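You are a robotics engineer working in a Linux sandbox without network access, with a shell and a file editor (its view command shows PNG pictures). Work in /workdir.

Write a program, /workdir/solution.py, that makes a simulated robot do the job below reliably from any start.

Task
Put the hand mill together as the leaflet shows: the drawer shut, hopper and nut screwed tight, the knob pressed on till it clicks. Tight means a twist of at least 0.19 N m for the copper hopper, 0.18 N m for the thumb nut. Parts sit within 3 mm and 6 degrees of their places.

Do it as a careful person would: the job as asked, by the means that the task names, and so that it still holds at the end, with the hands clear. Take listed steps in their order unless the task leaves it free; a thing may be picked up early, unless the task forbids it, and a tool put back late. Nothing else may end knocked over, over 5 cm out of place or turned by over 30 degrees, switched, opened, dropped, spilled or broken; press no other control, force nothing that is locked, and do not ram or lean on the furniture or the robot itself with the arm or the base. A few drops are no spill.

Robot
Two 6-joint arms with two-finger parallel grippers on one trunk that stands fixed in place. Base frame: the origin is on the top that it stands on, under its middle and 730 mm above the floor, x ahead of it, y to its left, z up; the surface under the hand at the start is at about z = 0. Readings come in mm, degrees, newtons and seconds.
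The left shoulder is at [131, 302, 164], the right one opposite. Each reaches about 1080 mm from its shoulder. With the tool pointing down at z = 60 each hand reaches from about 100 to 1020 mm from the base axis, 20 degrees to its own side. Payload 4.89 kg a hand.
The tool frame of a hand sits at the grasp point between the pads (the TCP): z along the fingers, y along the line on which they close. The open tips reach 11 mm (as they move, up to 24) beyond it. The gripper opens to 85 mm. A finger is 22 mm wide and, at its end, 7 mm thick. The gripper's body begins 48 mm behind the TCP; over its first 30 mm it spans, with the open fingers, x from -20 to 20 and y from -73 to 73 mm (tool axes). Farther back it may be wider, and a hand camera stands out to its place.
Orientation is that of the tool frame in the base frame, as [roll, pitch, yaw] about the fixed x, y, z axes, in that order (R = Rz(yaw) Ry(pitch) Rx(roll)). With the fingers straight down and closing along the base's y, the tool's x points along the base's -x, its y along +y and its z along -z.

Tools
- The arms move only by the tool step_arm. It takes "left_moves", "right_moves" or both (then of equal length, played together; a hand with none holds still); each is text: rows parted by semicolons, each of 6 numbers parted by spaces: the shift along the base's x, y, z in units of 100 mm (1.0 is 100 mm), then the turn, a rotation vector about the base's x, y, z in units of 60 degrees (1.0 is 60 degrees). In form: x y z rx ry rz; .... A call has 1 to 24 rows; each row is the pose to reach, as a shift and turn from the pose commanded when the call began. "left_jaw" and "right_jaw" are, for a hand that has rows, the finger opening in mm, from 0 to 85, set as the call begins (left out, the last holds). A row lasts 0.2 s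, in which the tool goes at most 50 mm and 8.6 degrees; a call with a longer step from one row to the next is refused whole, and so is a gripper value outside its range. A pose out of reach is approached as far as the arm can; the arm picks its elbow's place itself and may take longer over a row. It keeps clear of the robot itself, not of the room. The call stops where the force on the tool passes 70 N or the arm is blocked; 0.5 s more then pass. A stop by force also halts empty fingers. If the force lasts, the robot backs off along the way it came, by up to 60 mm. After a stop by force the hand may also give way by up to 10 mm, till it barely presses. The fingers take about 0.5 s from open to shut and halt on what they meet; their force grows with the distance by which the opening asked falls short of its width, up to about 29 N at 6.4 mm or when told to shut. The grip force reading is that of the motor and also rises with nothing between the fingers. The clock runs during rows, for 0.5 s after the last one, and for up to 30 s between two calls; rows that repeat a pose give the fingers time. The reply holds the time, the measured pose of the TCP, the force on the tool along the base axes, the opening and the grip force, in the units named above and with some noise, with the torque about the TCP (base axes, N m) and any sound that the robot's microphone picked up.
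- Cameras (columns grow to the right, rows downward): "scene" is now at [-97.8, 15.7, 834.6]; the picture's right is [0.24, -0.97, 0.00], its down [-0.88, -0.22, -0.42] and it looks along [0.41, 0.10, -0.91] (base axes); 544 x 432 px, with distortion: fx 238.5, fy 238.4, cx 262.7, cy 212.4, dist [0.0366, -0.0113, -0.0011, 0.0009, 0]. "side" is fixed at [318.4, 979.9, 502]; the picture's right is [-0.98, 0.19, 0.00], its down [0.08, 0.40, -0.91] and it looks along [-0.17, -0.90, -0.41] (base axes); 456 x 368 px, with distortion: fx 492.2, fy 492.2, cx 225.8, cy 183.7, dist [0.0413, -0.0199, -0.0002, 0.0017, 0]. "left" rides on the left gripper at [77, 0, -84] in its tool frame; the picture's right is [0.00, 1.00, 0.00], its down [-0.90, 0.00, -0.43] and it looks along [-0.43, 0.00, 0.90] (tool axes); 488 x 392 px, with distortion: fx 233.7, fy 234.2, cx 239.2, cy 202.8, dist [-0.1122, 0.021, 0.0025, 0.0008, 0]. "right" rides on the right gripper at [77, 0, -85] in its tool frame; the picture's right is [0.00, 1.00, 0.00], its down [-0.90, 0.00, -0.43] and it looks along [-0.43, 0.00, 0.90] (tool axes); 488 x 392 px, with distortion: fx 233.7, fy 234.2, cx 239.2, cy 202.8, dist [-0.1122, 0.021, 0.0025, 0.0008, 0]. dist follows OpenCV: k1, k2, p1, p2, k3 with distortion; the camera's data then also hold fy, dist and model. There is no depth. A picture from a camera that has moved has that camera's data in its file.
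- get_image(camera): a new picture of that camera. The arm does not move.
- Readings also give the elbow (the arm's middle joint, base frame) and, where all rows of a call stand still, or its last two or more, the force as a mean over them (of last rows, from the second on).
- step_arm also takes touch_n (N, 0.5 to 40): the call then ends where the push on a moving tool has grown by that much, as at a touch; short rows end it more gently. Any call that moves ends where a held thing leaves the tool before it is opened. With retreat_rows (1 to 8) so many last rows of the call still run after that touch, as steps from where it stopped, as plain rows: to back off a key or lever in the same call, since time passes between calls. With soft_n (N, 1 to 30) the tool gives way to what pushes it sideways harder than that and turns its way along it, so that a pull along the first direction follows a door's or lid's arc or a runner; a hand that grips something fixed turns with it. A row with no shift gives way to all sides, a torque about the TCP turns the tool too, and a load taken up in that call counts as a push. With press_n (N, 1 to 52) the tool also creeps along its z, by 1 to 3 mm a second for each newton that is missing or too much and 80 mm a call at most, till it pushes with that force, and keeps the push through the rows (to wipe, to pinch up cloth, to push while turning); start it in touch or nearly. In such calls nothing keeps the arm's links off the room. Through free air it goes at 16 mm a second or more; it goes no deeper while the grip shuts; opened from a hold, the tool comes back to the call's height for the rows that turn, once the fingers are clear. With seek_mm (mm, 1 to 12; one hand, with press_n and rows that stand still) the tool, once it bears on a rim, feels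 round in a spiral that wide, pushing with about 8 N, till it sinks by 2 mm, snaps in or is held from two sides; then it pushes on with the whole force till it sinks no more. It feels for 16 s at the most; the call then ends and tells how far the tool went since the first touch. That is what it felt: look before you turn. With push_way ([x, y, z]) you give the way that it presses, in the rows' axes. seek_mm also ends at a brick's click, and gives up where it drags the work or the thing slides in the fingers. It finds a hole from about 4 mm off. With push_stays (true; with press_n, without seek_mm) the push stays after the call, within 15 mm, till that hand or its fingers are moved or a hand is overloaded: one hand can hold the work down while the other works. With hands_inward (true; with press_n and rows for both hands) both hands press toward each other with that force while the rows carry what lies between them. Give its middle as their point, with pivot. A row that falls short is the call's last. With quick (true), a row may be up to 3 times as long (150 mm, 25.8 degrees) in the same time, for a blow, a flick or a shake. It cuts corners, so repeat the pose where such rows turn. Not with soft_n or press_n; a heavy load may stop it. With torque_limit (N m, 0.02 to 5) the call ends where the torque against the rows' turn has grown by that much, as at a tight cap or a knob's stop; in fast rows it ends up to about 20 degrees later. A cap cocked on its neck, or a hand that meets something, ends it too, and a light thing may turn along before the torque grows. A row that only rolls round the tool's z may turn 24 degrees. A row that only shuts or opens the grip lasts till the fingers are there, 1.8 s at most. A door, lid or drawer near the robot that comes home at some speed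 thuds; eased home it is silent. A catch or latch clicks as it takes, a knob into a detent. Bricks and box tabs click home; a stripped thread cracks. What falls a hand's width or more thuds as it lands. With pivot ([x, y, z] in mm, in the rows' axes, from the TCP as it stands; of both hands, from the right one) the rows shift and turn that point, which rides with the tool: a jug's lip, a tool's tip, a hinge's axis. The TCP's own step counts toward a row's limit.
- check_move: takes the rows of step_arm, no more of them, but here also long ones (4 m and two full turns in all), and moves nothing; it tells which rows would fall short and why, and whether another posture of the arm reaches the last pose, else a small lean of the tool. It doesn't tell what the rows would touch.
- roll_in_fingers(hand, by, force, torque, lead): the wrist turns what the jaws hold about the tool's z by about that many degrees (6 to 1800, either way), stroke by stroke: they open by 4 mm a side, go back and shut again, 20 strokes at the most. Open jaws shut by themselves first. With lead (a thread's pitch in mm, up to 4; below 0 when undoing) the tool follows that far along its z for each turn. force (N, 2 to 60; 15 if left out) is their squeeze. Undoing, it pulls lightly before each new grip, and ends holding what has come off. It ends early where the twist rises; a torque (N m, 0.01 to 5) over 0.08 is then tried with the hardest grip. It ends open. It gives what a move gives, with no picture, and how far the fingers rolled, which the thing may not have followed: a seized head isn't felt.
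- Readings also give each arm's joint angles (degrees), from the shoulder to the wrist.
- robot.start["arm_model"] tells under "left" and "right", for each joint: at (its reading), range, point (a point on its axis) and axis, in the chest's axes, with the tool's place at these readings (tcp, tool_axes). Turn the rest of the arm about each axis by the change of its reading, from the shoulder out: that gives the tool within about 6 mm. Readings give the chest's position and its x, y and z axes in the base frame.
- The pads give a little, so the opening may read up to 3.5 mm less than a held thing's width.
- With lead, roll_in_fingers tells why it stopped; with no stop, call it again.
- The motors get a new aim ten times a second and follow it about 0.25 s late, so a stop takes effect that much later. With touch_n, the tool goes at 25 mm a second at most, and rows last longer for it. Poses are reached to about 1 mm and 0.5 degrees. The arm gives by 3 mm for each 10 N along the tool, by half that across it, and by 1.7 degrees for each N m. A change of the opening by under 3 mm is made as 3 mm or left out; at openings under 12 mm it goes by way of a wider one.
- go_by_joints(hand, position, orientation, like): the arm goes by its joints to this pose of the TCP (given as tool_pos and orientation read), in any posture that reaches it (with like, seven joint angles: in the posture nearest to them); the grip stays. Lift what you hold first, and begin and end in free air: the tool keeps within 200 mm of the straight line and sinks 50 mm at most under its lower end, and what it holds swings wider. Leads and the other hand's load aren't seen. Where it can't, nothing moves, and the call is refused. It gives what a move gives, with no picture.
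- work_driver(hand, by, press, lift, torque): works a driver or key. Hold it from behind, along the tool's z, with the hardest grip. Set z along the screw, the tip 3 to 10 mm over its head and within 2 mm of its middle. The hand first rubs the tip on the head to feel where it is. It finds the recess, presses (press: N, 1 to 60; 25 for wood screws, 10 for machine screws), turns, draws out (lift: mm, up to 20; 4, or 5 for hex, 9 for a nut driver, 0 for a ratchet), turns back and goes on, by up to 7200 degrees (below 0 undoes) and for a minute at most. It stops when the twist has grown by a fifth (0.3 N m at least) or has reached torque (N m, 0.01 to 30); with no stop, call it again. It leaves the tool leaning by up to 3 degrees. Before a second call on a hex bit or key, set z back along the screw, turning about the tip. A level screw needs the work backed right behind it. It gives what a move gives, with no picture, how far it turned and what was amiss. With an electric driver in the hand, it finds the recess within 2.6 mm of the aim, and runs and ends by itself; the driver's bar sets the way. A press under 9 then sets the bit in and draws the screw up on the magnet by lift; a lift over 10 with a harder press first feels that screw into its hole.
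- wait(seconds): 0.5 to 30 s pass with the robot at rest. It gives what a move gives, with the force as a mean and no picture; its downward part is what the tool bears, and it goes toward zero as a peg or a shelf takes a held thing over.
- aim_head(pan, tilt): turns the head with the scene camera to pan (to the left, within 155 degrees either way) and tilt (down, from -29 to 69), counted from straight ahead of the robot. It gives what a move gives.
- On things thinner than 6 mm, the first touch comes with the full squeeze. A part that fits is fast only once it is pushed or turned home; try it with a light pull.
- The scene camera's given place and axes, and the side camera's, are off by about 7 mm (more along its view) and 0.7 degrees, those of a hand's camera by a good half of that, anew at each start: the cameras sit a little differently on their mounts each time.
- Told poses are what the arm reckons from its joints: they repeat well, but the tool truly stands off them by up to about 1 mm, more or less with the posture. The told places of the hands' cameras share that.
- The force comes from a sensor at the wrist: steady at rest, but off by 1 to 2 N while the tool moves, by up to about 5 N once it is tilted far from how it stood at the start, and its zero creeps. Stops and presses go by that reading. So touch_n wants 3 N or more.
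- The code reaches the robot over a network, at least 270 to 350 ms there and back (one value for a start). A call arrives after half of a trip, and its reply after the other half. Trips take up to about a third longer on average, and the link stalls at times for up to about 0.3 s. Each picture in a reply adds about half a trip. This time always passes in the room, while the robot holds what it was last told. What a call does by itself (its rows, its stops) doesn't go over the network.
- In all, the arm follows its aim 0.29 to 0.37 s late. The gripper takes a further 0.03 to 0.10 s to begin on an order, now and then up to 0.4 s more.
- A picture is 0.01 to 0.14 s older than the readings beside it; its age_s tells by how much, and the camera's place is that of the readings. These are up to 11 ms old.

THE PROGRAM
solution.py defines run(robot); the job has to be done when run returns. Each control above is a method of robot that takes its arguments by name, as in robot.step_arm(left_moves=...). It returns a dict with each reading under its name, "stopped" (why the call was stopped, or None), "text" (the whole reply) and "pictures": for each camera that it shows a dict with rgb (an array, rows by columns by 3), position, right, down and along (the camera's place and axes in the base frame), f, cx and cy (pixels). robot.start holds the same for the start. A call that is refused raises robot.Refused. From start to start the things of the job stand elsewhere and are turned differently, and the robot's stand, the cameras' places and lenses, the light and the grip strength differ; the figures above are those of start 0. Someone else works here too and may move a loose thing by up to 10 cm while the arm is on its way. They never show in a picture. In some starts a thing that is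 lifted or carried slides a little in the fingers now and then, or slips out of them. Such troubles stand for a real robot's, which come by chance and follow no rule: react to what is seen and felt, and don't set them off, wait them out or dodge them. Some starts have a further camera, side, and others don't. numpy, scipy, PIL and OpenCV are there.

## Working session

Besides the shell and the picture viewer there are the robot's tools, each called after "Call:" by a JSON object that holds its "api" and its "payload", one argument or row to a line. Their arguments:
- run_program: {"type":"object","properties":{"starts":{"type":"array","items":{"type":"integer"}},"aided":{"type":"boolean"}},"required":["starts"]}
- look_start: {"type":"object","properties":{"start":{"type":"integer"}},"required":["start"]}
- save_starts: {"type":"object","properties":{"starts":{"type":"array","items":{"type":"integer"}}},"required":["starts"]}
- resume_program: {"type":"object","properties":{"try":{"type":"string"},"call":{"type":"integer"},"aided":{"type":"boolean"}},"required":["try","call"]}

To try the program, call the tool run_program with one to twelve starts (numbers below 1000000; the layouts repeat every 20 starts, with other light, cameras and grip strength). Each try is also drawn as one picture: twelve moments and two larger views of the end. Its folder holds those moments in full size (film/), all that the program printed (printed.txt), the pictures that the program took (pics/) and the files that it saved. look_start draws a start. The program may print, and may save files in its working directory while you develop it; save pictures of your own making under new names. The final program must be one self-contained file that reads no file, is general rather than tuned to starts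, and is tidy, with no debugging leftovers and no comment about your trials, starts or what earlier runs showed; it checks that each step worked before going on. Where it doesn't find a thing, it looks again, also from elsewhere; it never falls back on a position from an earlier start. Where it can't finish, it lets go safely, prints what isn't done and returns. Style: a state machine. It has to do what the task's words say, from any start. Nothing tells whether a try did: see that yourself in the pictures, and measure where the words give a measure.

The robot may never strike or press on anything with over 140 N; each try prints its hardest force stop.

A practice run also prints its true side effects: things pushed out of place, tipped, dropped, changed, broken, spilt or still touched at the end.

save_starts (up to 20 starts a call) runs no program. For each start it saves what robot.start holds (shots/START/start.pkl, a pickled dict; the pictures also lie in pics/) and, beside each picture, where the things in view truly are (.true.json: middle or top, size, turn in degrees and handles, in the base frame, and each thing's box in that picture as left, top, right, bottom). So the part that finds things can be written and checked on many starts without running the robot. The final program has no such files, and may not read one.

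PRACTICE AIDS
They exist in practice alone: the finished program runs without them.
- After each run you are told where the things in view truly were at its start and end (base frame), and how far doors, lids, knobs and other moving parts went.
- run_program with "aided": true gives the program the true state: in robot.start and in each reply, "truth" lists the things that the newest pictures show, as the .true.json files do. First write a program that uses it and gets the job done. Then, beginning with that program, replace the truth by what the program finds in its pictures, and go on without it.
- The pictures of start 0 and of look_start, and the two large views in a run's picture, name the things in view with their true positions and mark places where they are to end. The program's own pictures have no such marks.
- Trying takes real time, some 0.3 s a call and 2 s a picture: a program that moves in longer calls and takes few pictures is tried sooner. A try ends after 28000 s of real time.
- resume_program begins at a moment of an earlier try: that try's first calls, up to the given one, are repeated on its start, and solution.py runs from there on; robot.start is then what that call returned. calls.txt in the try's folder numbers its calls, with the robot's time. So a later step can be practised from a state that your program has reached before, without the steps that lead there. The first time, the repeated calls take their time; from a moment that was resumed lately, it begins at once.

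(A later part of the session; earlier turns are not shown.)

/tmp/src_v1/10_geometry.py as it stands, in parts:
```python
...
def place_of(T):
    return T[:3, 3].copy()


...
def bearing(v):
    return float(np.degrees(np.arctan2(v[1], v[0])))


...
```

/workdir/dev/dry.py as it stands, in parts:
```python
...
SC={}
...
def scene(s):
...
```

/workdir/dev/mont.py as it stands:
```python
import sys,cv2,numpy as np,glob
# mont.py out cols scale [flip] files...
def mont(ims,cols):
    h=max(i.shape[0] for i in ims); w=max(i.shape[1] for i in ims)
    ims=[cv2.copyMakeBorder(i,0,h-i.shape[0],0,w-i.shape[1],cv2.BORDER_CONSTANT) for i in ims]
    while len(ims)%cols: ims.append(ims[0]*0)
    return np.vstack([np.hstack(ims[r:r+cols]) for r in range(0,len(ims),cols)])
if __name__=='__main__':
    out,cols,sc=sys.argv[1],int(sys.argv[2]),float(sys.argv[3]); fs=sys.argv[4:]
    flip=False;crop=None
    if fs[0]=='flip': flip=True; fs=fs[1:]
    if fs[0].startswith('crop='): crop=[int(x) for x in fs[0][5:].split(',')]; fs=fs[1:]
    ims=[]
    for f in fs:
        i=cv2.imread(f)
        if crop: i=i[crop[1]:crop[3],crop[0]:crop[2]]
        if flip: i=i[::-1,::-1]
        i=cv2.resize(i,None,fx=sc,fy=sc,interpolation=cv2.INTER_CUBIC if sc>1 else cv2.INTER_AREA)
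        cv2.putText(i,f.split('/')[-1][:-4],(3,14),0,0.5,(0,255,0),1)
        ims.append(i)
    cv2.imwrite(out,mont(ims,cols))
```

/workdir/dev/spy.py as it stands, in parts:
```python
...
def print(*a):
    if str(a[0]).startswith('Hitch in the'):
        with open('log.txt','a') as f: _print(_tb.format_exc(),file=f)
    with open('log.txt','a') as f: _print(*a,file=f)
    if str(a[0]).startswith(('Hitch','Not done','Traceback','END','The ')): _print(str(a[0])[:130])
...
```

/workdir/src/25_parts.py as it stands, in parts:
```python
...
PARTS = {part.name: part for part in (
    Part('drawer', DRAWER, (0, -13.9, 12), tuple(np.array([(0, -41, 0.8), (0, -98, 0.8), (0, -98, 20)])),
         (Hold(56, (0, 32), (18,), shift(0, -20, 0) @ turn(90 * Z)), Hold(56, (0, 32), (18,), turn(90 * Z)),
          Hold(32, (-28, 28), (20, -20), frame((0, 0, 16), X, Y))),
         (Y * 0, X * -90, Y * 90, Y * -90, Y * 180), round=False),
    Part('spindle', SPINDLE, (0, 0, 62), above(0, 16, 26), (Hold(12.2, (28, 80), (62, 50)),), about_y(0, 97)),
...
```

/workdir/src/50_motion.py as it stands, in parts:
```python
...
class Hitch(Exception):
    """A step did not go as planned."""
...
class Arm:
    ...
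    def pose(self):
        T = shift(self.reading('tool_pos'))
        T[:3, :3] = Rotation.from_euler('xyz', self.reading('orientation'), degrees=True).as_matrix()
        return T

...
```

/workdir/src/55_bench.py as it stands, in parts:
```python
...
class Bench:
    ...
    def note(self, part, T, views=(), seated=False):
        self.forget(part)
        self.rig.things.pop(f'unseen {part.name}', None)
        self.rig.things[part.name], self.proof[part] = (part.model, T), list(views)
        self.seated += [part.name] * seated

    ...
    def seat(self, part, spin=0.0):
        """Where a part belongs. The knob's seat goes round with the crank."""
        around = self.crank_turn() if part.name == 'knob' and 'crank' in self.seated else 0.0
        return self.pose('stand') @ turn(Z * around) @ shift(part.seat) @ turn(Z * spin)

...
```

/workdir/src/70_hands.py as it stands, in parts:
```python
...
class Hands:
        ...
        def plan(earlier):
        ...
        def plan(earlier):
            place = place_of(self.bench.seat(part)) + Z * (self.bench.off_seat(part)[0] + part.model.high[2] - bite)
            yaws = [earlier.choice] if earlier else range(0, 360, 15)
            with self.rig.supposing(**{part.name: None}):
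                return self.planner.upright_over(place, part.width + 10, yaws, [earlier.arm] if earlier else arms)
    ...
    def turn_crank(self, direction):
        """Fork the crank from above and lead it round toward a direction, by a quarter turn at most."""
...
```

```bash
cd /workdir; cat src/55_bench.py; ls runs | tail -20
```

```text
# ======================================================================================
# The bench: what is known of the table and the mill, and the looks that keep it true.
# ======================================================================================

def pointing(place, yaw=0.0, lean=0.0):
    """A tool pose with the fingers down, turned by `yaw`, then leant so that the camera's side rises."""
    return shift(place) @ turn(Z * yaw) @ turn(Y * (180 + lean))


def viewpoint(target, yaw, lean, away):
    """The tool pose at which the camera sees a target from this far, well clear of the fingers."""
    T = pointing((0, 0, 0), yaw, lean)
    return shift(target - carry(T @ CAMERA @ turn(X * 14), Z * away)) @ T


def block(xs, ys, zs, at=None):
    """A space that the arms keep out of while it is not known what stands there."""
    return Model(Box(BACKDROP, xs, ys, zs, at))


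class Bench:
    # Where the left hand looks from; the right one mirrors it.
    # Overviews: x, y, z, yaw. Sweeps: x and y from the board's middle, yaw, lean. The others: yaw, lean.
    OVERVIEWS = ((330, 260, 420, 0), (360, 170, 480, 25), (300, 330, 470, -30))
    SWEEPS = ((50, 330, 0, 0), (-60, 330, 90, 0), (-190, 100, -30, 10), (-100, 290, -150, 5))
    ROUND_VIEWS = ((-150, 0), (-80, -30), (0, -25), (80, 0), (-60, 30))
    SIDES, STEEP_SIDES = ((-110, -15), (0, -20), (110, -15)), ((-100, 25), (0, -20), (100, 25))
    FIRM = ('spindle', 'ring', 'hopper', 'lid', 'collar')   # parts that mark the mill's axis once they are in
    # How stiffly the mill holds a part, along and about the part's axes, where it is not just free to rise.
    PLAY = {'drawer': (3, 0.01, 100, 100, 100, 3), 'crank': (30, 30, 0.3, 10, 0.5, 0.01),
            'knob': (3, 3, 0.1, 3, 3, 100), 'brush': (10, 10, 0.1, 0.3, 0.3, 100)}

    def __init__(self, rig):
        self.rig = rig
        self.seated = []      # names of the parts that are in the mill
        self.proof = {}       # per loose part, the views that show it as it lies
        self.studied = set()  # (part, arm) where that arm has seen it from close by
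        self.ground = None

    # ---- What is known ----

    def pose(self, name):
        return self.rig.things[name][1]

    def middle(self, name):
        return carry(self.pose(name), self.rig.things[name][0].middle)

    def others(self, *names):
        """All known things but the named ones, and the parts in the hands."""
        held = [(arm.load.part.model, arm.pose @ arm.load.hold) for arm in self.rig.arms if arm.load]
        return held + [placed for name, placed in self.rig.things.items()
                       if name not in names and not name.startswith('unseen')]

    def note(self, part, T, views=(), seated=False):
        self.forget(part)
        self.rig.things.pop(f'unseen {part.name}', None)
        self.rig.things[part.name], self.proof[part] = (part.model, T), list(views)
        self.seated += [part.name] * seated

    def forget(self, part):
        if part.name in self.rig.things:
            self.rig.last_seen[part] = self.middle(part.name)
            del self.rig.things[part.name]
        self.seated = [name for name in self.seated if name != part.name]
        self.studied -= {(part, arm) for arm in self.rig.arms}

    def doubt(self, part):
        """Have a part looked for anew. Till it is found, the arms keep clear of where it was."""
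        if part.name in self.rig.things:
            self.rig.things[f'unseen {part.name}'] = self.rig.things[part.name]
            self.forget(part)

    def doubt_around(self, place, reach):
        """Have the loose parts near a place looked for anew."""
        for part in PARTS.values():
            if part.name in self.rig.things.keys() - self.seated and norm(self.middle(part.name) - place) < reach:
                self.doubt(part)

    def crank_turn(self):
        """Which way the crank points, in the stand's frame."""
        return bearing((inverse(self.pose('stand')) @ self.pose('crank'))[:3, 0])

    def seat(self, part, spin=0.0):
        """Where a part belongs. The knob's seat goes round with the crank."""
        around = self.crank_turn() if part.name == 'knob' and 'crank' in self.seated else 0.0
        return self.pose('stand') @ turn(Z * around) @ shift(part.seat) @ turn(Z * spin)

    def entry(self, part, spin=0.0):
        """A part's poses on its way out of the mill."""
        return [shift(self.pose('stand')[:3, :3] @ offset) @ self.seat(part, spin) for offset in part.entry]

    def off_seat(self, part):
        """By how much a part in the mill misses its seat, in mm and in degrees of tilt."""
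        T, seat = self.pose(part.name), self.seat(part)
        return norm(place_of(T) - place_of(seat)), angle_between(T[:3, 2], Z)

    def map_ground(self):
        middle = place_of(self.pose('board'))[:2]
        supports = [self.rig.things[name] for name in ('board', 'stand', *self.seated)]
        supports += [(LEAFLET, T) for model, T in self.rig.things.values() if model is EASEL]
        self.ground = Ground(middle - (360, 600), middle + (300, 600), supports)

    # ---- Looking ----

    def look_at(self, arm, target, yaw, lean, away):
        """A list with one view of the target, from as near to the wanted side as the arm gets; else empty."""
        self.rig.employ(arm)
        changes = itertools.product((0, 30, 60), (0, -20, 20, -40, 40), (0, -10, 10, 25))
        for farther, turned, leant in sorted(changes, key=lambda c: c[0] / 30 + abs(c[1]) / 20 + abs(c[2]) / 10):
            T = viewpoint(target, yaw + turned, lean + leant, away + farther)
            posture = arm.linkage.posture(T)
            if posture is not None and self.rig.arm_room(arm, posture)[0] > 0 and self.rig.gets_to(arm, T):
                return [arm.look()]
        return []

    def look_around(self, target, away, arms=None, sides=SIDES):
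        """Views of a target from several sides, by the first arm that gets more than one."""
        views, turned = [], self.rig.chance.uniform(-20, 20)
        for arm in arms or self.rig.nearer_first(target):
            for yaw, lean in sides:
                views += self.look_at(arm, target, yaw + turned, lean, away)
            if len(views) > 1:
                break
        return views

    def look_over(self, arm, scatter=0.0):
        """Views of the arm's half of the table."""
        views, mirror = [], -arm.side
        for x, y, yaw, lean in self.SWEEPS + self.rig.chance.normal(size=(4, 4)) * scatter * (1, 1, 1, 0.2):
            views += self.look_at(arm, carry(self.pose('board'), (x, y * mirror, -BOARD_TOP)), yaw * mirror, lean, 330)
        return views

    def scan_board(self, model, yaws, place, reach, views, blockers=()):
        """The best sighting of a big thing that stands on the board near a place."""
        board = Ground(place[:2] - 300, place[:2] + 300, [self.rig.things['board']])
        return scan_upright(model, yaws, place, reach, views, board, blockers)

    # ---- The first survey ----

    def survey(self):
        """Find board, stand, leaflets and parts, and calibrate both hand cameras on the way."""
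        things, views = self.rig.things, []
        things['unseen parts'] = block((215, 900), (-900, 900), (0, 130)), np.eye(4)
        things['unseen back'] = block((480, 900), (-900, 900), (0, 270)), np.eye(4)
        self.find_board_and_stand()
        for arm in self.rig.arms:
            views += self.look_over(arm)
            for yaw, lean in self.ROUND_VIEWS:
                views += self.look_at(arm, self.middle('stand'), -yaw * arm.side, lean, 245)
            self.calibrate(arm, [view for view in views if view.mount is arm.mount])
        things['board'] = BOARD, fit(BOARD, self.pose('board'), views, (8, 5, 3, 2), UPRIGHT, self.others('board'))
        self.find_leaflets(views)
        self.find(list(PARTS.values()), views)
        del things['unseen parts']

    def find_board_and_stand(self):
        rig, views = self.rig, []
        for x, y, z, yaw in rig.chance.permutation(self.OVERVIEWS) if 'stand' in rig.things else self.OVERVIEWS:
            for arm in rig.arms:
                rig.travel(arm, pointing((x, -y * arm.side, z), -yaw * arm.side))
            views += [arm.look() for arm in rig.arms]
            board = scan_upright(BOARD, range(-12, 13, 3), 300 * X, 260, views, Ground((0, 0), (9, 9), []))
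            ground = Ground((-120, -600), (700, 600), [(BOARD, board.pose)])
            stand = scan_upright(STAND, range(0, 360, 10), place_of(board.pose), 130, views, ground)
            if min(board.score, stand.score) > 0.15:
                break
        else:
            raise Hitch('the board with the stand is not to be seen')
        rig.things.update(board=(BOARD, board.pose), stand=(STAND, stand.pose))
        for arm, view in zip(rig.arms, views[-2:]):
            arm.cast += colour_cast(board.pose, view)
        rig.things['unseen back'] = block((0, 150), (-540, 540), (0, 305), shift(160, 0, 0) @ turn(30 * Y)), board.pose
        x, y, _ = place_of(board.pose)
        rig.bounds[:, 1], rig.bounds[1, 0] = (y - 640, y + 690), x + 365

    def calibrate(self, arm, views):
        """Find how the hand's camera sits on its mount, from views of the stand from all sides and of the fingers."""
        stand = self.pose('stand')
        views = [view for view in views if len(Trace(view, STAND, stand).points) > 60]
        yaws = bearing(stand[:3, 0]) + np.arange(0, 360, 90)   # from afar, its sides are easily taken for each other
        stand = self.scan_board(STAND, yaws, carry(stand, STAND.middle), 45, views).pose
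        stand = fit(STAND, stand, views, (12, 10, 8, 6, 4, 3), UPRIGHT, mount=arm.mount)
        stand = best_of(judged(STAND, stand @ turn(Z * spin), views) for spin in range(0, 360, 90)).pose
        stand = fit(STAND, stand, views, (6, 4, 3, 2, 2), UPRIGHT, mount=arm.mount, marks=PAD_SIDES)
        if len(views) < 3 or judged(STAND, stand, views).score < 0.35:
            arm.mount[:] = np.eye(4)
            raise Hitch(f'the {arm.name} camera could not be calibrated')
        self.rig.things['stand'] = STAND, stand

    def find_leaflets(self, views):
        """Once both are found, they take the place of the space kept free for them."""
        ledge, found = Ground((0, 0), (9, 9), [(block((-9, 99), (-9, 99), (0, LEAFLET.low[2])), np.eye(4))]), {}
        for side in (-1, 1):
            place = carry(self.pose('board'), (250, 240 * side, 0))
            chosen = best_views(views, place + (-50, 0, 60), 150, [], 5)
            leaflet = scan_upright(LEAFLET, range(-9, 10, 3), place, 90, chosen, ledge)
            if leaflet.score > 0.2:
                found[f'leaflet {side}'] = EASEL, leaflet.pose
        self.rig.things.update(found)
        if len(found) == 2:
            del self.rig.things['unseen back']

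    # ---- Loose parts ----

    def find(self, parts, views=()):
        """Look for parts in the given views, round where they were last, then all over the table, and again."""
        def batches():
            yield views
            for part in [part for part in parts if part in self.rig.last_seen and len(parts) < 3]:
                yield self.look_around(self.rig.last_seen[part] * (1, 1, 0) + 20 * Z, 310)
            for scatter in (0, 40, 60):
                for arm in self.rig.arms:
                    yield self.look_over(arm, scatter) + self.look_around(self.middle('stand'), 300, [arm])

        self.map_ground()
        search = Search(self.ground, self.others())
        for batch in filter(None, batches()):
            search.add_views(batch)
            for part, sighting in search.find([part for part in parts if part.name not in self.rig.things]).items():
                if sighting.score > search.LIKELY:
                    self.note(part, sighting.pose, sighting.views)
                    doubtful = sighting.score <= search.SURE or sighting.pose[2, 2] < 0.9 or part in self.rig.last_seen
                    if doubtful and self.study(part, search=search):
                        search.add_things([self.rig.things[part.name]])
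            if all(part.name in self.rig.things for part in parts):
                return
        raise Hitch('not to be seen: ' + ', '.join(part.name for part in parts if part.name not in self.rig.things))

    def study(self, part, arm=None, search=None):
        """Look at a loose part from close by and from several sides; returns whether it is there."""
        place = self.middle(part.name)
        views = self.look_around(place, 195, arm and [arm])
        close = Search(self.ground, self.others(part.name))
        close.add_views(views)
        refitted = fit(part.model, self.pose(part.name), views, (8, 5, 3, 2, 2), None, close.known)
        sighting = best_of([close.at(part, place, ways_to_lie(part)), close.settled(part, refitted, views)])
        if search:
            search.add_views(views)
        if views and sighting.score < 0.3:
            self.forget(part)
            return False
        if part.name == 'hopper':   # only its ribs tell its ends apart; if they don't show, it lies as was thought
            as_thought = sighting.pose[:3, 2] @ self.pose(part.name)[:3, 2]
            if rib_score(part.model, sighting.pose, views, close.known) + 0.15 * as_thought < 0.5:
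                sighting.pose = part.flipped(sighting.pose)
        if views:
            self.note(part, sighting.pose, views)
        for name, (model, T) in self.rig.things.items():
            if model is EASEL:   # a leaflet that the part seems to cut into stands farther back than was thought
                overlap = -distance(*self.rig.things[part.name], model, T, reach=0)
                self.rig.things[name] = model, T @ shift(1.2 * overlap, 0, 0)
        self.studied |= {(part, other) for other in self.rig.arms
                         if other is arm or any(view.mount is other.mount for view in views)}
        return True

    def refit(self, part, view):
        """Correct a part's pose by a new view; returns whether it still lies about where it did."""
        T, blockers = self.pose(part.name), self.others(part.name)
        views = [view] + [old for old in self.proof[part] if old.mount is view.mount]
        stiffness = UPRIGHT if self.ground.bears_flat(part, T) else np.eye(6) * 0.3
        T = fit(part.model, T, views, (8, 5, 3, 2, 2), stiffness, blockers)
        in_sight = len(Trace(view, part.model, T, blockers).points) > 15
        if in_sight and judged(part.model, T, [view], blockers).score < 0.2:
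            self.forget(part)
            return False
        self.rig.things[part.name] = part.model, T
        return True

    def refit_load(self, arm, view):
        """Correct the held part's pose in the hand: it may have slid down between the pads, and a long one swung."""
        load, arm.load = arm.load, None
        hand, model, blockers = arm.pose, load.part.model, self.others()
        arm.load = load
        T, pads, y = hand @ load.hold, carry(hand, (0, 0, fingertip(arm.gap) - 6)), hand[:3, 1]
        axes = frame(pads, y * y[2] - Z, np.cross(Z, y))   # its z is the way down between the pads

        def sighting(start, reaches, play):
            stiffness = stiffness_in(axes, play, axes[:3, :3].T @ (pads - carry(start, model.middle)))
            return judged(model, fit(model, start, [view], reaches, stiffness, blockers), [view], blockers)

        slid = [sighting(shift(axes[:3, 2] * by) @ T, (3, 2, 2), (20, 200, 2, 100, 20, 100)) for by in (2, 4, 6, 8)]
        if model.radius > 35:
            slides = np.array([(x, 0, z) for x in range(-6, 7, 3) for z in range(0, 25, 3)]) @ axes[:3, :3].T
            choices = [(turn_about(pads, y * swing) @ T, slides) for swing in range(-30, 31, 10)]
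            loose = (0.5, 200, 0.1, 100, 0.05, 100)
            slid += [sighting(T, (16, 12, 8, 5, 3, 2, 2), loose)]
            slid += [sighting(start, (6, 4, 2, 2), loose) for start in likeliest(model, choices, [view], blockers, 3)]
        for found in slid:   # the greater the change, the more plainly the picture has to show it
            moved, turned = apart(found.pose, T, model.middle)
            found.score = (found.score - 0.07 - 0.007 * moved - 0.005 * turned) * (found.score > 0.45)
        load.hold = inverse(hand) @ best_of([sighting(T, (5, 3, 2, 2), (20, 200, 40, 100, 2, 100))] + slid).pose

    # ---- The mill ----

    def mill(self):
        """The stand with the parts that mark its axis, as one model, and everything else."""
        names, stand = ['stand'] + [name for name in self.seated if name in self.FIRM], self.pose('stand')
        model = joined(*((self.rig.things[name][0], inverse(stand) @ self.pose(name)) for name in names))
        return model, self.others(*names)

    def move_mill(self, stand):
        change = stand @ inverse(self.pose('stand'))
        for name in ['stand'] + self.seated:
            self.rig.things[name] = self.rig.things[name][0], change @ self.pose(name)

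    def refit_mill(self, arm, views):
        """Correct the mill's pose. If it is not where it was, look for it; returns whether the views held."""
        model, blockers = self.mill()
        fitted = fit(model, self.pose('stand'), views, (7, 4, 3, 2, 2), UPRIGHT, blockers)
        found = judged(model, fitted, views, blockers)
        if found.score > 0.25:
            self.move_mill(found.pose)
            return True
        place, yaw = self.middle('stand'), round(bearing(self.pose('stand')[:3, 0]))
        views = self.look_around(place, 360, [arm])
        blockers = self.others('stand', *self.seated)
        found = self.scan_board(model, range(yaw - 60, yaw + 61, 10), place, 130, views, blockers)
        if found.score < 0.25:
            raise Hitch('the mill is not to be seen')
        self.move_mill(found.pose)
        self.map_ground()
        return False

    def sight_in_mill(self, part, views):
        """Look for a part on its way into its seat. If it is there, note how it sits and return True.

        How far in it is, is taken as it was felt unless the views clearly show otherwise.
        """
        model, seat, blockers = part.model, self.seat(part), self.others(part.name)
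        way, free = seat[:3, :3] @ unit(part.entry[1]), np.array(self.PLAY.get(part.name, (30, 30, 0.1, 3, 3, 100)))
        held = np.r_[np.maximum(free[:3], 30 * abs(unit(part.entry[1]))), free[3:]]
        shifts, turns = np.arange(-2.0, norm(part.entry[1]) + 4, 2)[:, None] * way, [np.eye(4)]
        if part.name == 'crank':
            turns = [turn(Z * spin) @ turn(Y * droop) for spin in range(0, 360, 4) for droop in (0, 7)]
            shifts, free = (0 * shifts[:1], held) if 'nut' in self.seated else (shifts, free)

        def sighting(T, play):
            T = fit(model, T, views, (5, 3, 2, 2), stiffness_in(T, play, -model.middle), blockers)
            return judged(model, T, views, blockers)

        choices = [(seat @ R, shifts) for R in turns]
        found = best_of(sighting(T, free) for T in likeliest(model, choices, views, blockers))
        if part.name in self.seated:
            T = self.pose(part.name).copy()
            T[:3, 3] = place_of(seat) + way * max((place_of(T) - place_of(seat)) @ way, 0)
            felt, found = sighting(T, held), best_of([found, sighting(T, free)])
            found = found if found.score > max(felt.score + 0.08, 0.25) else felt
        if found.score > 0.2:
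            self.note(part, found.pose, views, seated=True)
        return found.score > 0.2
062_start156
062_start158
063_start141
063_start158
064_start141
065_start141
066_start141
067_start158
068_start160
068_start161
068_start162
068_start165
068_start170
068_start171
068_start172
068_start174
068_start175
068_start176
068_start177
068_start178
```

```bash
cd /workdir; cat runs/068_start174/printed.txt | tail -50; echo ------; cat runs/068_start171/printed.txt | tail -45; ls runs/068_start174; tail -5 runs/068_start174/calls.txt
```

```text
Done: find everything
Done: put the drawer in
Done: shut the drawer
Done: put the spindle in
Hitch: the ring slipped out of the fingers
Hitch: the fingers did not close on the ring
Done: put the ring in
Done: put the hopper in
Done: screw the hopper tight
Done: put the lid in
Done: put the collar in
Hitch: the crank slipped out of the fingers
Done: put the crank in
Done: put the nut in
Done: screw the nut tight on the held crank
Done: turn the crank to its place
Hitch: the knob does not go in
Hitch: the knob slipped out of the fingers
Done: put the knob in
Done: press the knob on till it clicks
Done: put the brush in
Done: look the mill over
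Hitch: no hand gets to the mill for this step
Hitch: no hand gets to the mill for this step
Hitch: no hand gets to the mill for this step
Hitch: no hand gets to the mill for this step
Hitch: no hand gets to the mill for this step
Hitch: no hand gets to the mill for this step
Hitch: no hand gets to the mill for this step
Hitch: no hand gets to the mill for this step
Hitch: no hand gets to the mill for this step
Hitch: no hand gets to the mill for this step
Hitch: no hand gets to the mill for this step
Hitch: no hand gets to the mill for this step
Hitch: no hand gets to the mill for this step
Hitch: no hand gets to the mill for this step
Done: turn the crank to its place
------
Done: find everything
Done: put the drawer in
Done: shut the drawer
Done: put the spindle in
Done: put the ring in
Done: put the hopper in
Done: screw the hopper tight
Done: put the lid in
Done: put the collar in
Hitch: the crank slipped out of the fingers
Hitch: the crank slipped out of the fingers
Done: put the crank in
Hitch: the nut slipped out of the fingers
Hitch: not to be seen: nut
Hitch: not to be seen: nut
Hitch: not to be seen: nut
Hitch: not to be seen: nut
Hitch: not to be seen: nut
Hitch: not to be seen: nut
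Hitch: not to be seen: nut
Hitch: not to be seen: nut
Hitch: not to be seen: nut
Hitch: not to be seen: nut
Hitch: not to be seen: nut
Hitch: not to be seen: nut
Hitch: not to be seen: nut
Hitch: not to be seen: nut
Hitch: not to be seen: nut
Hitch: not to be seen: nut
Hitch: not to be seen: nut
Hitch: not to be seen: nut
Hitch: not to be seen: nut
Hitch: not to be seen: nut
Hitch: not to be seen: nut
Hitch: not to be seen: nut
Not done: put the nut in
Not done: screw the nut tight on the held crank
Not done: turn the crank to its place
Not done: put the knob in
Not done: press the knob on till it clicks
Not done: put the brush in
Not done: look the mill over
calls.txt
film
film.png
pics
printed.txt
solution.py
881 2060.0 s get_image
882 2061.4 s get_image
883 2063.5 s step_arm
884 2068.5 s step_arm
885 2071.6 s step_arm
```

```bash
cd /workdir; cat src/25_parts.py; cat dev/fake.py; cat dev/spy.py
```

```text
# ======================================================================================
# The things on the table. A part's frame has its origin under its axis, and z up as in the mill.
# ======================================================================================

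BOARD_TOP, BOARD_WARMTH = 12.0, -0.05
BOARD = Model(Box(BLUE, (-130, 130), (-310, 310), (0, BOARD_TOP)))
LEAFLET = Model(Box(PAPER, (0, 2), (-210, 210), (0, 297), shift(0, 0, 6) @ turn(30 * Y)))   # origin: under its foot
EASEL = Model(Box(PAPER, (0, 120), (-210, 210), (-8, 299), shift(0, 0, 6) @ turn(30 * Y)))   # with what props it up

SOCKET = np.array([66.0, -30.0, 12.0])
STAND = Model(Box(BLACK, (-79, 79), (-99, 69), (0, 12)), Box(WALNUT, (-49.4, 49.4), (-49.6, 51.3), (46.3, 61.7)),
              Box(WALNUT, (-47.7, -29.3), (-49.8, 49.8), (12, 46.3)),
              Box(WALNUT, (29.3, 47.7), (-49.8, 49.8), (12, 46.3)),
              Box(WALNUT, (-29.3, 29.3), (45, 49.8), (12, 46.3)),
              tube(BLACK, 16.5, 31.8, 61.7, 68), tube(BRASS, 23, 26, 68, 75.5),
              tube(BLACK, 7.75, 11.4, 0, 21, shift(SOCKET)))
DRAWER = Model(Box(BEECH, (-27.9, -25), (-36, 53.9), (0, 32)), Box(BEECH, (25, 27.9), (-36, 53.9), (0, 32)),
               Box(BEECH, (-25, 25), (51.2, 53.9), (0, 32)), Box(BEECH, (-25, 25), (-36, 51.2), (0, 3)),
               Box(BEECH, (-30.6, 30.6), (-41.6, -36), (0, 34.7)),
               Lathe(BRASS, [(0, 0), (4, 0), (4, 5.7), (8.2, 5.7), (8.2, 19), (0, 19)],
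                     shift(0, -41.6, 19) @ turn(90 * X)))
SPINDLE = Model(Lathe(STEEL, [(0, 0), (15.8, 0), (15.8, 5), (6.1, 26.5), (6.1, 80.5), (4.1, 80.5), (4.1, 98),
                              (2.9, 98), (2.9, 110), (0, 110)]))
RING = Model(tube(CERAMIC, 16.9, 22.45, 0, 23.4))
HOPPER = Model(tube(COPPER, 26.4, 28.85, 0, 59.4))
RIBS, RIB_LEVEL = 38, 46.0   # how many ribs stand round the hopper, and at which height
LID = Model(Lathe(WALNUT, [(6.5, 0), (25.8, 0), (25.8, 6), (28.6, 6), (28.6, 17.7), (6.5, 17.7)]))
COLLAR = Model(tube(BRASS, 5.2, 15.7, 0, 9.8))
CRANK_PIN = np.array([78.0, 0.0, 9.0])
CRANK = Model(Box(RED, (-10.9, 10.9), (-10.9, 10.9), (0, 9)), Box(BLACK, (-3.6, 3.6), (-3.6, 3.6), (-0.05, 9.05)),
              Box(RED, (10.9, 86.6), (-6.9, 6.9), (1, 8.5)), rod(STEEL, 2.6, -0.5, 12, shift(CRANK_PIN)))
NUT = Model(Lathe(BRASS, [(0, 11), (3.3, 11), (3.3, 0), (12.9, 0), (12.9, 11.8), (10.9, 14.4), (6, 16.3), (0, 17)]))
KNOB = Model(Lathe(BEECH, [(0, 13), (3.3, 13), (3.3, 0), (10.8, 0), (10.8, 13), (13.6, 16.7), (14, 26.7), (7, 31.2),
                           (0, 32)]))
BRUSH = Model(rod(BEECH, 6.8, 0, 49.7), rod(STEEL, 6.9, 49.7, 57.8),
              Lathe(BRISTLE, [(0, 57.8), (6.85, 57.8), (9.1, 74.8), (0, 74.8)]))


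@dataclass(frozen=True, eq=False)
class Hold:
    """A line on which the pads can meet a part. In the frame `at` it runs along z, and the pads close along y."""
    width: float
    span: tuple      # where the line begins and ends
    heights: tuple   # the points on it to take the part by, best first
    at: np.ndarray = field(default_factory=lambda: np.eye(4))


@dataclass(frozen=True, eq=False)
class Part:
    name: str
    model: Model
    seat: tuple          # where it belongs, in the stand's frame
    entry: tuple         # from the seat to where it is let go, to the mouth of its fit, and to free air
    holds: tuple         # the first is for setting it in; the others only serve to shift it
    rests: tuple         # the turns in which it can lie on a flat top: upright, a quarter turn from that, others
    round: bool = True
    blind: bool = False  # only a blind hole tells its underside from its top

    @property
    def width(self):
        return self.holds[0].width

    def flipped(self, T):
        """The pose in which it lies at the same place with its ends swapped."""
        return T @ turn_about(self.model.middle, 180 * Y)


def by_faces(model, inner, outer):
    """The hold by both end faces of a round part that lies on its side, between these radii."""
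    length = model.high[2]
    return Hold(length, (inner, outer), ((inner + outer) / 2,), frame(Z * length / 2, X, Y))


def about_y(*angles):
    return tuple(Y * angle for angle in angles)


def above(*heights):
    return tuple(Z * height for height in heights)


# In the order of the leaflet.
PARTS = {part.name: part for part in (
    Part('drawer', DRAWER, (0, -13.9, 12), tuple(np.array([(0, -41, 0.8), (0, -98, 0.8), (0, -98, 20)])),
         (Hold(56, (0, 32), (18,), shift(0, -20, 0) @ turn(90 * Z)), Hold(56, (0, 32), (18,), turn(90 * Z)),
          Hold(32, (-28, 28), (20, -20), frame((0, 0, 16), X, Y))),
         (Y * 0, X * -90, Y * 90, Y * -90, Y * 180), round=False),
    Part('spindle', SPINDLE, (0, 0, 62), above(0, 16, 26), (Hold(12.2, (28, 80), (62, 50)),), about_y(0, 97)),
    Part('ring', RING, (0, 0, 68), above(0, 11, 114),
         (Hold(45, (0, 24), (18, 13)), by_faces(RING, 17, 22)), about_y(0, 90)),
    Part('hopper', HOPPER, (0, 0, 68), above(6, 11, 114), (Hold(58, (0, 60), (52, 40)),), about_y(0, 90)),
    Part('lid', LID, (0, 0, 122), above(0, 52, 62), (Hold(57.6, (6, 17.8), (13, 10)),), about_y(0, 90, 180)),
    Part('collar', COLLAR, (0, 0, 142), above(0, 32, 42),
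         (Hold(31.8, (0, 9.5), (5.5,)), by_faces(COLLAR, 5, 15)), about_y(0, 90)),
    Part('crank', CRANK, (0, 0, 151.5), above(0, 23, 33),
         (Hold(22, (0, 9), (5.5,)), Hold(13.8, (1, 8.5), (6.5,), shift(33, 0, 0)),
          Hold(5.2, (1.5, 12), (6,), shift(CRANK_PIN) @ turn(90 * Z)),
          Hold(9, (-11, 11), (3, -3), frame((0, 0, 4.5), Y, X))),
         (Y * 0, Y * -90, X * 90, X * -90, Y * 187.7), round=False),
    Part('nut', NUT, (0, 0, 160.5), above(6, 14, 30),
         (Hold(26, (0, 13), (7,)), by_faces(NUT, -4, 4)), about_y(0, 90, 180), blind=True),
    Part('knob', KNOB, (CRANK_PIN[0], 0, 160.5), above(0, 15, 32),
         (Hold(28, (17, 27), (22,)), by_faces(KNOB, -4, 4)), about_y(0, 81, 180)),
    Part('brush', BRUSH, tuple(SOCKET), above(0, 24, 34),
         (Hold(13.8, (0, 57), (44, 36)), Hold(13.8, (0, 57), (22, 10))), about_y(0, 88)))}
from load import *
exec(open('/workdir/dev/aid.py').read()); exec(open('/workdir/dev/const9.py').read())
class Fake:
    """kinematic stand-in: jumps to the last row"""
    class Refused(Exception): pass
    def __init__(s,n):
        s.start=pickle.load(open(f'/workdir/shots/{n}/start.pkl','rb'))
        T={}
        for f in glob.glob(f'/workdir/shots/{n}/pics/*.true.json'):
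            d=json.load(open(f))
            for t in (d if isinstance(d,list) else d['things']): T[t['name']]=t
        T.setdefault('blue board',dict(name='blue board',centre=T['hand mill stand']['centre'],yaw=-90))
        s.start['truth']=list(T.values())
        s.own=Rig(s); s.rows=0
    def reply(s): return dict(s.own.readings,stopped=None,text='')
    def step_arm(s,**k):
        for arm in s.own.arms:
            m=k.get(arm.name+'_moves')
            if m:
                s.rows+=m.count(';')+1
                r=np.array(m.split(';')[-1].split(),float); T=turn(r[3:]*60)@arm.pose; T[:3,3]=place_of(arm.pose)+r[:3]*100
                put(arm,T,k.get(arm.name+'_jaw',arm.gap))
        return s.reply()
    def check_move(s,**k): return s.reply()
    def get_image(s,camera): return dict(s.reply(),pictures=s.start['pictures'])
def put(arm,T,gap=85):
    q=arm.linkage.posture(T); r=arm.rig.readings; h=arm.name
    r[h+'_tool_pos']=place_of(T); r[h+'_orientation']=Rotation.from_matrix(T[:3,:3]).as_euler('xyz',degrees=True); r[h+'_joint angles']=np.insert(q,2,0); r[h+'_finger_gap']=gap
# ---- development wrapper (not part of the final program) ----
import pickle as _pk, time as _tm, traceback as _tb, os as _os
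NAMES={'drawer':'spice drawer','spindle':'cone spindle','ring':'grinding ring','hopper':'copper hopper','lid':'hopper lid','collar':'setting collar','crank':'mill crank','nut':'thumb nut','knob':'crank knob','brush':'mill brush','stand':'hand mill stand'}
_G=globals()
_print=print
def print(*a):
    if str(a[0]).startswith('Hitch in the'):
        with open('log.txt','a') as f: _print(_tb.format_exc(),file=f)
    with open('log.txt','a') as f: _print(*a,file=f)
    if str(a[0]).startswith(('Hitch','Not done','Traceback','END','The ')): _print(str(a[0])[:130])
class Spy:
    def __init__(s,robot):
        s.robot,s.Refused,s.start=robot,robot.Refused,robot.start; s.n=0; s.t=0; s.truth={}; s.views=0; s.saved=set(); s.take(robot.start); s.dir=_os.getcwd()
    def take(s,o):
        s.t=o.get('time_s',s.t)
        for t in o.get('truth') or []: s.truth[t['name']]=dict(t,n=s.n)
    def __getattr__(s,name):
        f=getattr(s.robot,name)
        def g(**k):
            s.n+=1; o=f(**k); s.take(o)
            if name=='check_move':
                if 'short' in o['text']: print(f"      #{s.n} check_move {o['text'][:200]}")
                return o
            extra=[l for l in o['text'].splitlines() if l.startswith('heard') or 'left the tool' in l or 'reach' in l]
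            if name=='roll_in_fingers' or 'seek_mm' in k: extra=[l for l in o['text'].splitlines() if not l.startswith(('left_','right_','time','chest','head'))]
            for h in ('left','right'):
                if k.get(h+'_jaw')==0: extra.append('gap %s grip %s'%(o[h+'_finger_gap'],o[h+'_grip_force']))
            if o['stopped'] or extra:
                h=k.get('hand') or ('left' if 'left_moves' in k else 'right')
                print(f"      #{s.n} {name} {h} {({a:b for a,b in k.items() if 'moves' not in a and a!='hand'})} at {o[h+'_tool_pos']} F {o[h+'_force']}: {str(o['stopped'])[:70]} | {' / '.join(extra)[:300]}")
            return o
        return g
SPY=None
def _r(v,d=1): return np.round(np.array(v,float),d).tolist()
def terr(name,T,model=None):
    t=SPY and SPY.truth.get(NAMES.get(name))
    if not t: return ''
    model=model or (STAND if name=='stand' else PARTS[name].model)
    s=f" err {_r(carry(T,model.middle)-t['centre'])} tilt {angle_between(T[:3,2],Z):.0f}/{t.get('tilt',0)}"
    if name in('stand','drawer','crank'): s+=f" yaw {wrapped(bearing(T[:3,0])-t['yaw']):.1f}"
    return s+(f" (old {SPY.n-t['n']})" if SPY.n!=t['n'] else '')
class _P(_pk.Pickler):
    def persistent_id(s,o):
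        if o is SPY: return ('r',)
        if isinstance(o,Part): return ('p',o.name)
        if isinstance(o,State): return ('s',o.name)
        if isinstance(o,View):
            if o.key not in SPY.saved and o.key[0]==SPY.dir:
                SPY.saved.add(o.key); _P(open(f'view_{o.key[1]}.pkl','wb')).dump((o.picture,o.arm,o.screens))
            return ('v',o.key)
        if isinstance(o,Model) and hasattr(o,'gapw'): return ('h',o.gapw)
        if isinstance(o,(type,Model)):
            for k,v in _G.items():
                if v is o: return ('g',k)
class _U(_pk.Unpickler):
    def persistent_load(s,p):
        if p[0]=='r': return SPY
        if p[0]=='p': return PARTS[p[1]]
        if p[0]=='s': return State[p[1]]
        if p[0]=='h': return gripper(p[1])
        if p[0]=='g': return _G[p[1]]
        if p[1] not in _VIEWS:
            picture,arm,screens=_U(open(f'{p[1][0]}/view_{p[1][1]}.pkl','rb')).load()
            v=_VIEWS[p[1]]=View(picture,screens[0 if arm=='left' else 2][1],None,screens); v.key,v.arm,v.picture=p[1],arm,picture
        return _VIEWS[p[1]]
_VIEWS={}
def load_state(path):
    job=_U(open(path,'rb')).load()
    for a,f in zip(job.rig.arms,Rig(SPY).arms): a.linkage=f.linkage
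    job.rig.things.update({k:v for k,v in Rig(SPY).things.items() if 'foot' in k})
    [a.__dict__.setdefault('cast',0) for a in job.rig.arms]; job.rig.__dict__.setdefault('leeway',0); job.rig.__dict__.setdefault("shunned",[]); job.rig.__dict__.setdefault('last_seen',{}); job.__dict__.setdefault('hitches',0)
    for v in _VIEWS.values(): v.mount=job.rig.arms[v.arm=='right'].mount
    return job
def load_view(job,folder,n):
    v=_U(open('/dev/null','rb')).persistent_load(('v',(folder,n))); v.mount=job.rig.arms[v.arm=='right'].mount; return v
_gripper=gripper
def gripper(gap):
    m=_gripper(gap); m.gapw=gap; return m
def wrap(cls,name,after=None,before=None):
    f=getattr(cls,name)
    def g(s,*a,**k):
        if before: before(s,*a,**k)
        r=f(s,*a,**k)
        if after: after(r,s,*a,**k)
        return r
    setattr(cls,name,g)
def _looked(v,arm):
    p=arm.rig.reply['pictures'][arm.name]; v.picture={k:p[k] for k in p}; v.picture['rgb']=v.raw; v.arm=arm.name; v.key=(SPY.dir,SPY.n); _P(open('/dev/null','wb')).dump(v)
_judged=judged; LAST=[]
def judged(model,T,views,*a,**k):
    r=_judged(model,T,views,*a,**k); LAST.append(r.score); return r
def sc():
    s=' sc '+' '.join('%.2f'%v for v in LAST[-3:]); LAST.clear(); return s
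def _lean(T): return round(angle_between(T[:3,2],-Z)*(1 if T[2,0]>0 else -1))
def install():
    wrap(Arm,'look',_looked)
    wrap(Bench,'note',lambda r,s,part,T,views=(),seated=False: print(f"    #{SPY.n} note {part.name} {_r(carry(T,part.model.middle))}{' seated off %.1f'%s.off_seat(part)[0] if seated else ''}{terr(part.name,T) if views else ''}{sc() if views else ''}"))
    wrap(Bench,'refit',lambda r,s,part,v: print(f"    #{SPY.n} refit {part.name} {r}{terr(part.name,s.pose(part.name)) if r else ''}{sc()}"))
    wrap(Bench,'refit_load',lambda r,s,arm,v: print(f"    #{SPY.n} load {arm.load.part.name} moved {_r(apart(arm.load.hold,s._h,arm.load.part.model.middle))}{terr(arm.load.part.name,arm.pose@arm.load.hold)}{sc()}"),lambda s,arm,v: setattr(s,'_h',arm.load.hold))
    wrap(Bench,'refit_load',None,lambda s,arm,v: _P(open(f'load_{SPY.n}.pkl','wb')).dump((arm.load,arm.pose,arm.gap,SPY.truth.get(NAMES[arm.load.part.name]))))
    wrap(Bench,'refit_mill',lambda r,s,arm,v: print(f"    #{SPY.n} mill {arm.name} {r} {_r(place_of(s.pose('stand'))[:2])} {bearing(s.pose('stand')[:3,0]):.1f}{terr('stand',s.pose('stand'))}{sc()}"))
    wrap(Bench,'calibrate',lambda r,s,arm,v: print(f"    #{SPY.n} calib {arm.name} {_r(place_of(arm.mount))} {_r(turn_vector(arm.mount))}{terr('stand',s.pose('stand'))}{sc()}"))
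    wrap(Bench,'find_board_and_stand',lambda r,s: print(f"    #{SPY.n} board {_r(place_of(s.pose('board')))}{terr('stand',s.pose('stand'))}",_r(LAST,2),'cast',_r([a.cast for a in s.rig.arms],3)))
    wrap(Bench,'find_leaflets',lambda r,s,v: print(f"    leaflets",[k for k in s.rig.things if 'leaf' in k],_r(LAST[-6:],2)))
    wrap(Bench,'sight_in_mill',lambda r,s,part,v: r or print(f"    #{SPY.n} NOT in mill {part.name}{sc()}"))
    wrap(Search,'find',lambda r,s,parts: print('    search',{p.name:round(float(x.score),2) for p,x in r.items()}))
    wrap(Planner,'next_move',lambda r,s,*a: print('    plan',r and (r.load.part.name,r.arm.name,'lean',_lean(r.pose),'open',r.opening,'aside' if r.aside else '')))
    wrap(Hands,'bring',lambda r,s,arm,g: print('    bring spin',r.spin,'lean',_lean(arm.pose),'gap',arm.gap))
    wrap(Hands,'feel',lambda r,s,*a,**k: print(f'    #{SPY.n} feel short {r:.1f}'))
    wrap(Hands,'take',lambda r,s,t: print(f'    #{SPY.n} take {r} gap {t.arm.gap}'))
    for st in State:
        if st not in (State.END,):
            def before(s,st=st):
                if st is State.CHOOSE: _P(open(f'state_{SPY.n}.pkl','wb')).dump(s)
                else: print(f"[{st.name} {s.steps[0][1] if s.steps else ''}] #{SPY.n} t {SPY.t:.0f} cpu {_tm.process_time():.0f}")
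                if STOP(s): raise SystemExit
            wrap(Job,st.name.lower(),None,before)
RESUME=None
STOP=lambda job: False
def run(robot):
    global SPY
    SPY=Spy(robot); install()
    if RESUME:
        job=load_state(RESUME); job.rig.readings.update(robot.start); SPY.n=int(RESUME.split('_')[-1][:-4]); job.tries=0
    else: job=Job(SPY)
    try: job.run()
    except SystemExit: pass
    except Exception: print(_tb.format_exc()); _P(open(f'state_crash.pkl','wb')).dump(job)
    print(f'END #{SPY.n} t {SPY.t:.0f} cpu {_tm.process_time():.0f}')
```

```bash
cd /workdir/dev; export OMP_NUM_THREADS=1 OPENBLAS_NUM_THREADS=1; cat load.py; cat > t80.py <<'E'
from dry import *
for s in sorted(SC, key=lambda s:(len(s),s)):
    job=scene(s); rig,b,pl,h=job.rig,job.bench,job.planner,job.hands
    for n,p in PARTS.items(): b.note(p,b.seat(p),seated=True)
    row=[]
    def begin(plan,gap,*parts):
        st=plan(None); row.append('%s'%(st and (st.arm.name[0],st.choice),)); raise Hitch('x')
    h.begin=begin
    for off in (-8,-3,3,8):
        b.note(PARTS['crank'],b.seat(PARTS['crank'],off),seated=True); b.note(PARTS['knob'],b.seat(PARTS['knob']),seated=True)
        try: h.turn_crank(0)
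        except Hitch: pass
    print(s,np.round(place_of(b.pose('stand'))[:2]),round(bearing(b.pose('stand')[:3,0])),row,flush=True)
E
timeout 500 python3 t80.py
```

```text
import glob,sys,pickle,time,json
sys.path.insert(0,'/workdir/dev')
from mont import mont
for _f in sorted(glob.glob('/workdir/src/*.py')):
    exec(compile(open(_f).read(),_f,'exec'))
np.set_printoptions(precision=2,suppress=True,linewidth=160)
def overlay(view,items,c=None,rad=None,size=480,flip=True,blockers=()):
    img=np.uint8(np.clip(view.rgb[...,::-1],0,255))
    if c is None: c=carry(items[0][1],items[0][0].middle)
    if rad is None: rad=items[0][0].radius*1.15
    uv=view.project(np.array(c,float)); r=rad*view.focal[0]/norm(c-view.eye); s=size/(2*r)
    sg=-1 if flip else 1
    M=np.array([[sg*s,0,size/2-sg*s*uv[0]],[0,sg*s,size/2-sg*s*uv[1]]])
    out=cv2.warpAffine(img,M,(size,size),flags=cv2.INTER_CUBIC)
    for m,T in items:
        t=Trace(view,m,T,blockers)
        for p,w in zip(view.project(carry(T,t.points))@M[:,:2].T+M[:,2],t.weight):
            cv2.circle(out,tuple(np.int32(np.round(p*8))),9,(0,255,0) if w>0.9 else (255,255,0) if w>0.4 else (255,0,255),-1,cv2.LINE_AA,3)
    return out
def true_pose(t,model):
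    return shift(t['centre'])@turn(Z*t['yaw'])@shift(-model.middle)
start1 [364. -51.] -90 ['None', "('r', (0, 1))", "('r', (0, 1))", 'None']
start12 [311. -24.] -90 ['None', "('r', (0, 1))", "('r', (0, 1))", 'None']
start14 [267. -49.] -90 ['None', "('r', (0, 1))", "('r', (0, 1))", 'None']
start15 [213.  50.] 104 ['None', "('l', (0, 1))", "('l', (0, 1))", 'None']
start20 [311. 101.] -91 ['None', "('l', (0, -1))", "('l', (0, -1))", 'None']
start21 [364. -50.] -90 ['None', "('r', (0, 1))", "('r', (0, 1))", 'None']
start22 [363. -49.] -90 ['None', "('r', (0, 1))", "('r', (0, 1))", 'None']
start23 [316. 100.] -90 ['None', "('l', (0, -1))", "('l', (0, -1))", 'None']
start24 [359.   6.] -90 ['None', "('r', (0, 1))", "('r', (0, 1))", 'None']
start25 [265. -50.] -90 ['None', "('r', (0, 1))", "('r', (0, 1))", 'None']
start26 [366.  49.] -90 ['None', "('l', (0, -1))", "('l', (0, -1))", 'None']
start27 [265.  52.] -91 ['None', "('l', (0, -1))", "('l', (0, -1))", 'None']
start28 [286.  24.] -15 ['None', "('l', (0, -1))", "('l', (0, -1))", 'None']
start29 [315.  50.] -90 ['None', "('l', (0, -1))", "('l', (0, -1))", 'None']
start30 [407. -72.] -172 ['None', "('r', (0, 1))", "('r', (0, 1))", 'None']
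start31 [408. 100.] -90 ['None', "('l', (0, -1))", "('l', (0, -1))", 'None']
start33 [316. -50.] -90 ['None', "('r', (0, 1))", "('r', (0, 1))", 'None']
start36 [329.  82.] -96 ['None', "('l', (0, -1))", "('l', (0, -1))", 'None']
start37 [391. -15.] -7 ['None', "('r', (0, -1))", "('r', (0, -1))", 'None']
start38 [ 315. -100.] -90 ['None', "('r', (0, 1))", "('r', (0, 1))", 'None']
start39 [396. -12.] -177 ['None', "('r', (0, 1))", "('r', (0, 1))", 'None']
```

```bash
cd /workdir; sed -n 415,445p runs/068_start171/calls.txt; cat src/30_robot.py | sed -n 1,60p
```

```text
415 1004.8 s get_image
416 1009.9 s step_arm
417 1010.2 s get_image
418 1015.6 s step_arm
419 1017.0 s step_arm
420 1017.4 s get_image
421 1022.6 s step_arm
422 1027.6 s step_arm
423 1028.8 s step_arm
424 1029.2 s get_image
425 1034.0 s step_arm
426 1034.3 s get_image
427 1039.0 s step_arm
428 1039.4 s get_image
429 1045.2 s step_arm
430 1047.3 s step_arm
431 1047.8 s get_image
432 1051.2 s step_arm
433 1051.5 s get_image
434 1055.3 s step_arm
435 1055.7 s get_image
436 1059.2 s step_arm
437 1059.5 s get_image
438 1062.0 s step_arm
439 1062.4 s get_image
440 1067.2 s step_arm
441 1067.5 s get_image
442 1072.3 s step_arm
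443 1072.6 s get_image
444 1078.7 s step_arm
445 1081.7 s step_arm
# ======================================================================================
# The robot's own shape: grippers, arms and the head's pole.
# ======================================================================================

CAMERA = frame((76.8, 0, -84.7), (-0.4302, 0, 0.9027), Y)   # a hand's camera in its tool frame, as designed
PAD_LENGTH = 37.5
PAD_SIDES = Model(*(Box(PAPER, (10.95, 11), ys, (-26.5, 7.7)) for ys in ((-49.3, -44), (44, 49.3))))   # when open


def fingertip(gap):
    """How far the fingertips reach beyond the TCP at this opening."""
    return np.sqrt(57.5 ** 2 - (gap / 2 - 5.5) ** 2) - 33.5


def link(a, b, half_width, half_depth):
    """A bar of the finger linkage between two (y, z) points."""
    a, b = np.r_[0, a], np.r_[0, b]
    return Box(BLACK, (-half_width, half_width), (-half_depth, half_depth),
               (-half_depth, norm(b - a) + half_depth), frame(a, b - a, X))


@functools.lru_cache(64)
def gripper(gap):
    """The hand with its camera, in the tool frame, at an opening of whole mm."""
    tip, half = fingertip(gap), gap / 2
    swing = np.arcsin((half - 5.5) / 57.5)
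    knuckle = np.array([30.6, -83.5]) + 31.7 * np.array([np.cos(0.58 - swing), np.sin(0.58 - swing)])
    solids = [rod(BLACK, 38, -142, -94), Box(BLACK, (-20, 20), (-42, 42), (-96, -70)),
              Box(BLACK, (-20, 20), (-22, 22), (-70, -52)), Box(BLACK, (66, 98), (-14, 14), (-110, -78)),
              Box(BLACK, (30, 70), (-8, 8), (-124, -96)), Box(BLACK, (-56, -26), (-22, 22), (-118, -78))]
    for side in (-1, 1):
        flip = np.array([side, 1])
        inner, outer = (half + 7.5, tip - 44.5) * flip, (half + 25.5, tip - 51) * flip
        solids += [Box(BLACK, (-11, 11), sorted((side * half, side * (half + 7.5))), (tip - PAD_LENGTH, tip)),
                   link((13.2, -77.5) * flip, inner, 19.5, 6), link(knuckle * flip, outer, 14, 6),
                   link((30.6, -83.5) * flip, knuckle * flip, 14, 6),
                   link((half + 11, tip - 38) * flip, outer, 13.5, 5),
                   link((half + 8.5, tip - 8) * flip, (half + 11.5, tip - 38) * flip, 8.5, 3.5)]
    return Model(*solids)


POLE = Model(rod(BLACK, 47, 0, 42), Box(BLACK, (-45, 45), (-30, 30), (42, 80)),
             Box(BLACK, (-90, 80), (-25, 25), (80, 112)), Box(BLACK, (-20, 20), (-16, 16), (108, 760)),
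             Box(BLACK, (-190, -30), (-34, 34), (150, 760)), Box(BLACK, (-170, 40), (-90, 90), (760, 900)))

FOOT = Model(rod(BLACK, 76, 0, 100))

HAND_BALLS = np.array([(0, 0, -120, 42), (0, 0, -80, 44), (84, 0, -95, 26), (52, 0, -112, 24), (-48, 0, -91, 30)]
                      + [(0, side * y, z, r) for side in (-1, 1) for y, z, r in
                         ((52, -82, 24), (52, -48, 28), (20, -45, 26), (44, -18, 19), (44, 6, 17),
                          (16, -14, 19), (16, 12, 17))], float)


class Balls:
    """A row of balls that can stand in a camera's sight, like a Model."""

    def __init__(self, middles, radii):
        self.middles, self.radii = middles, radii
        self.middle = middles.mean(0)
        self.radius = (np.linalg.norm(middles - self.middle, axis=1) + radii).max()
```

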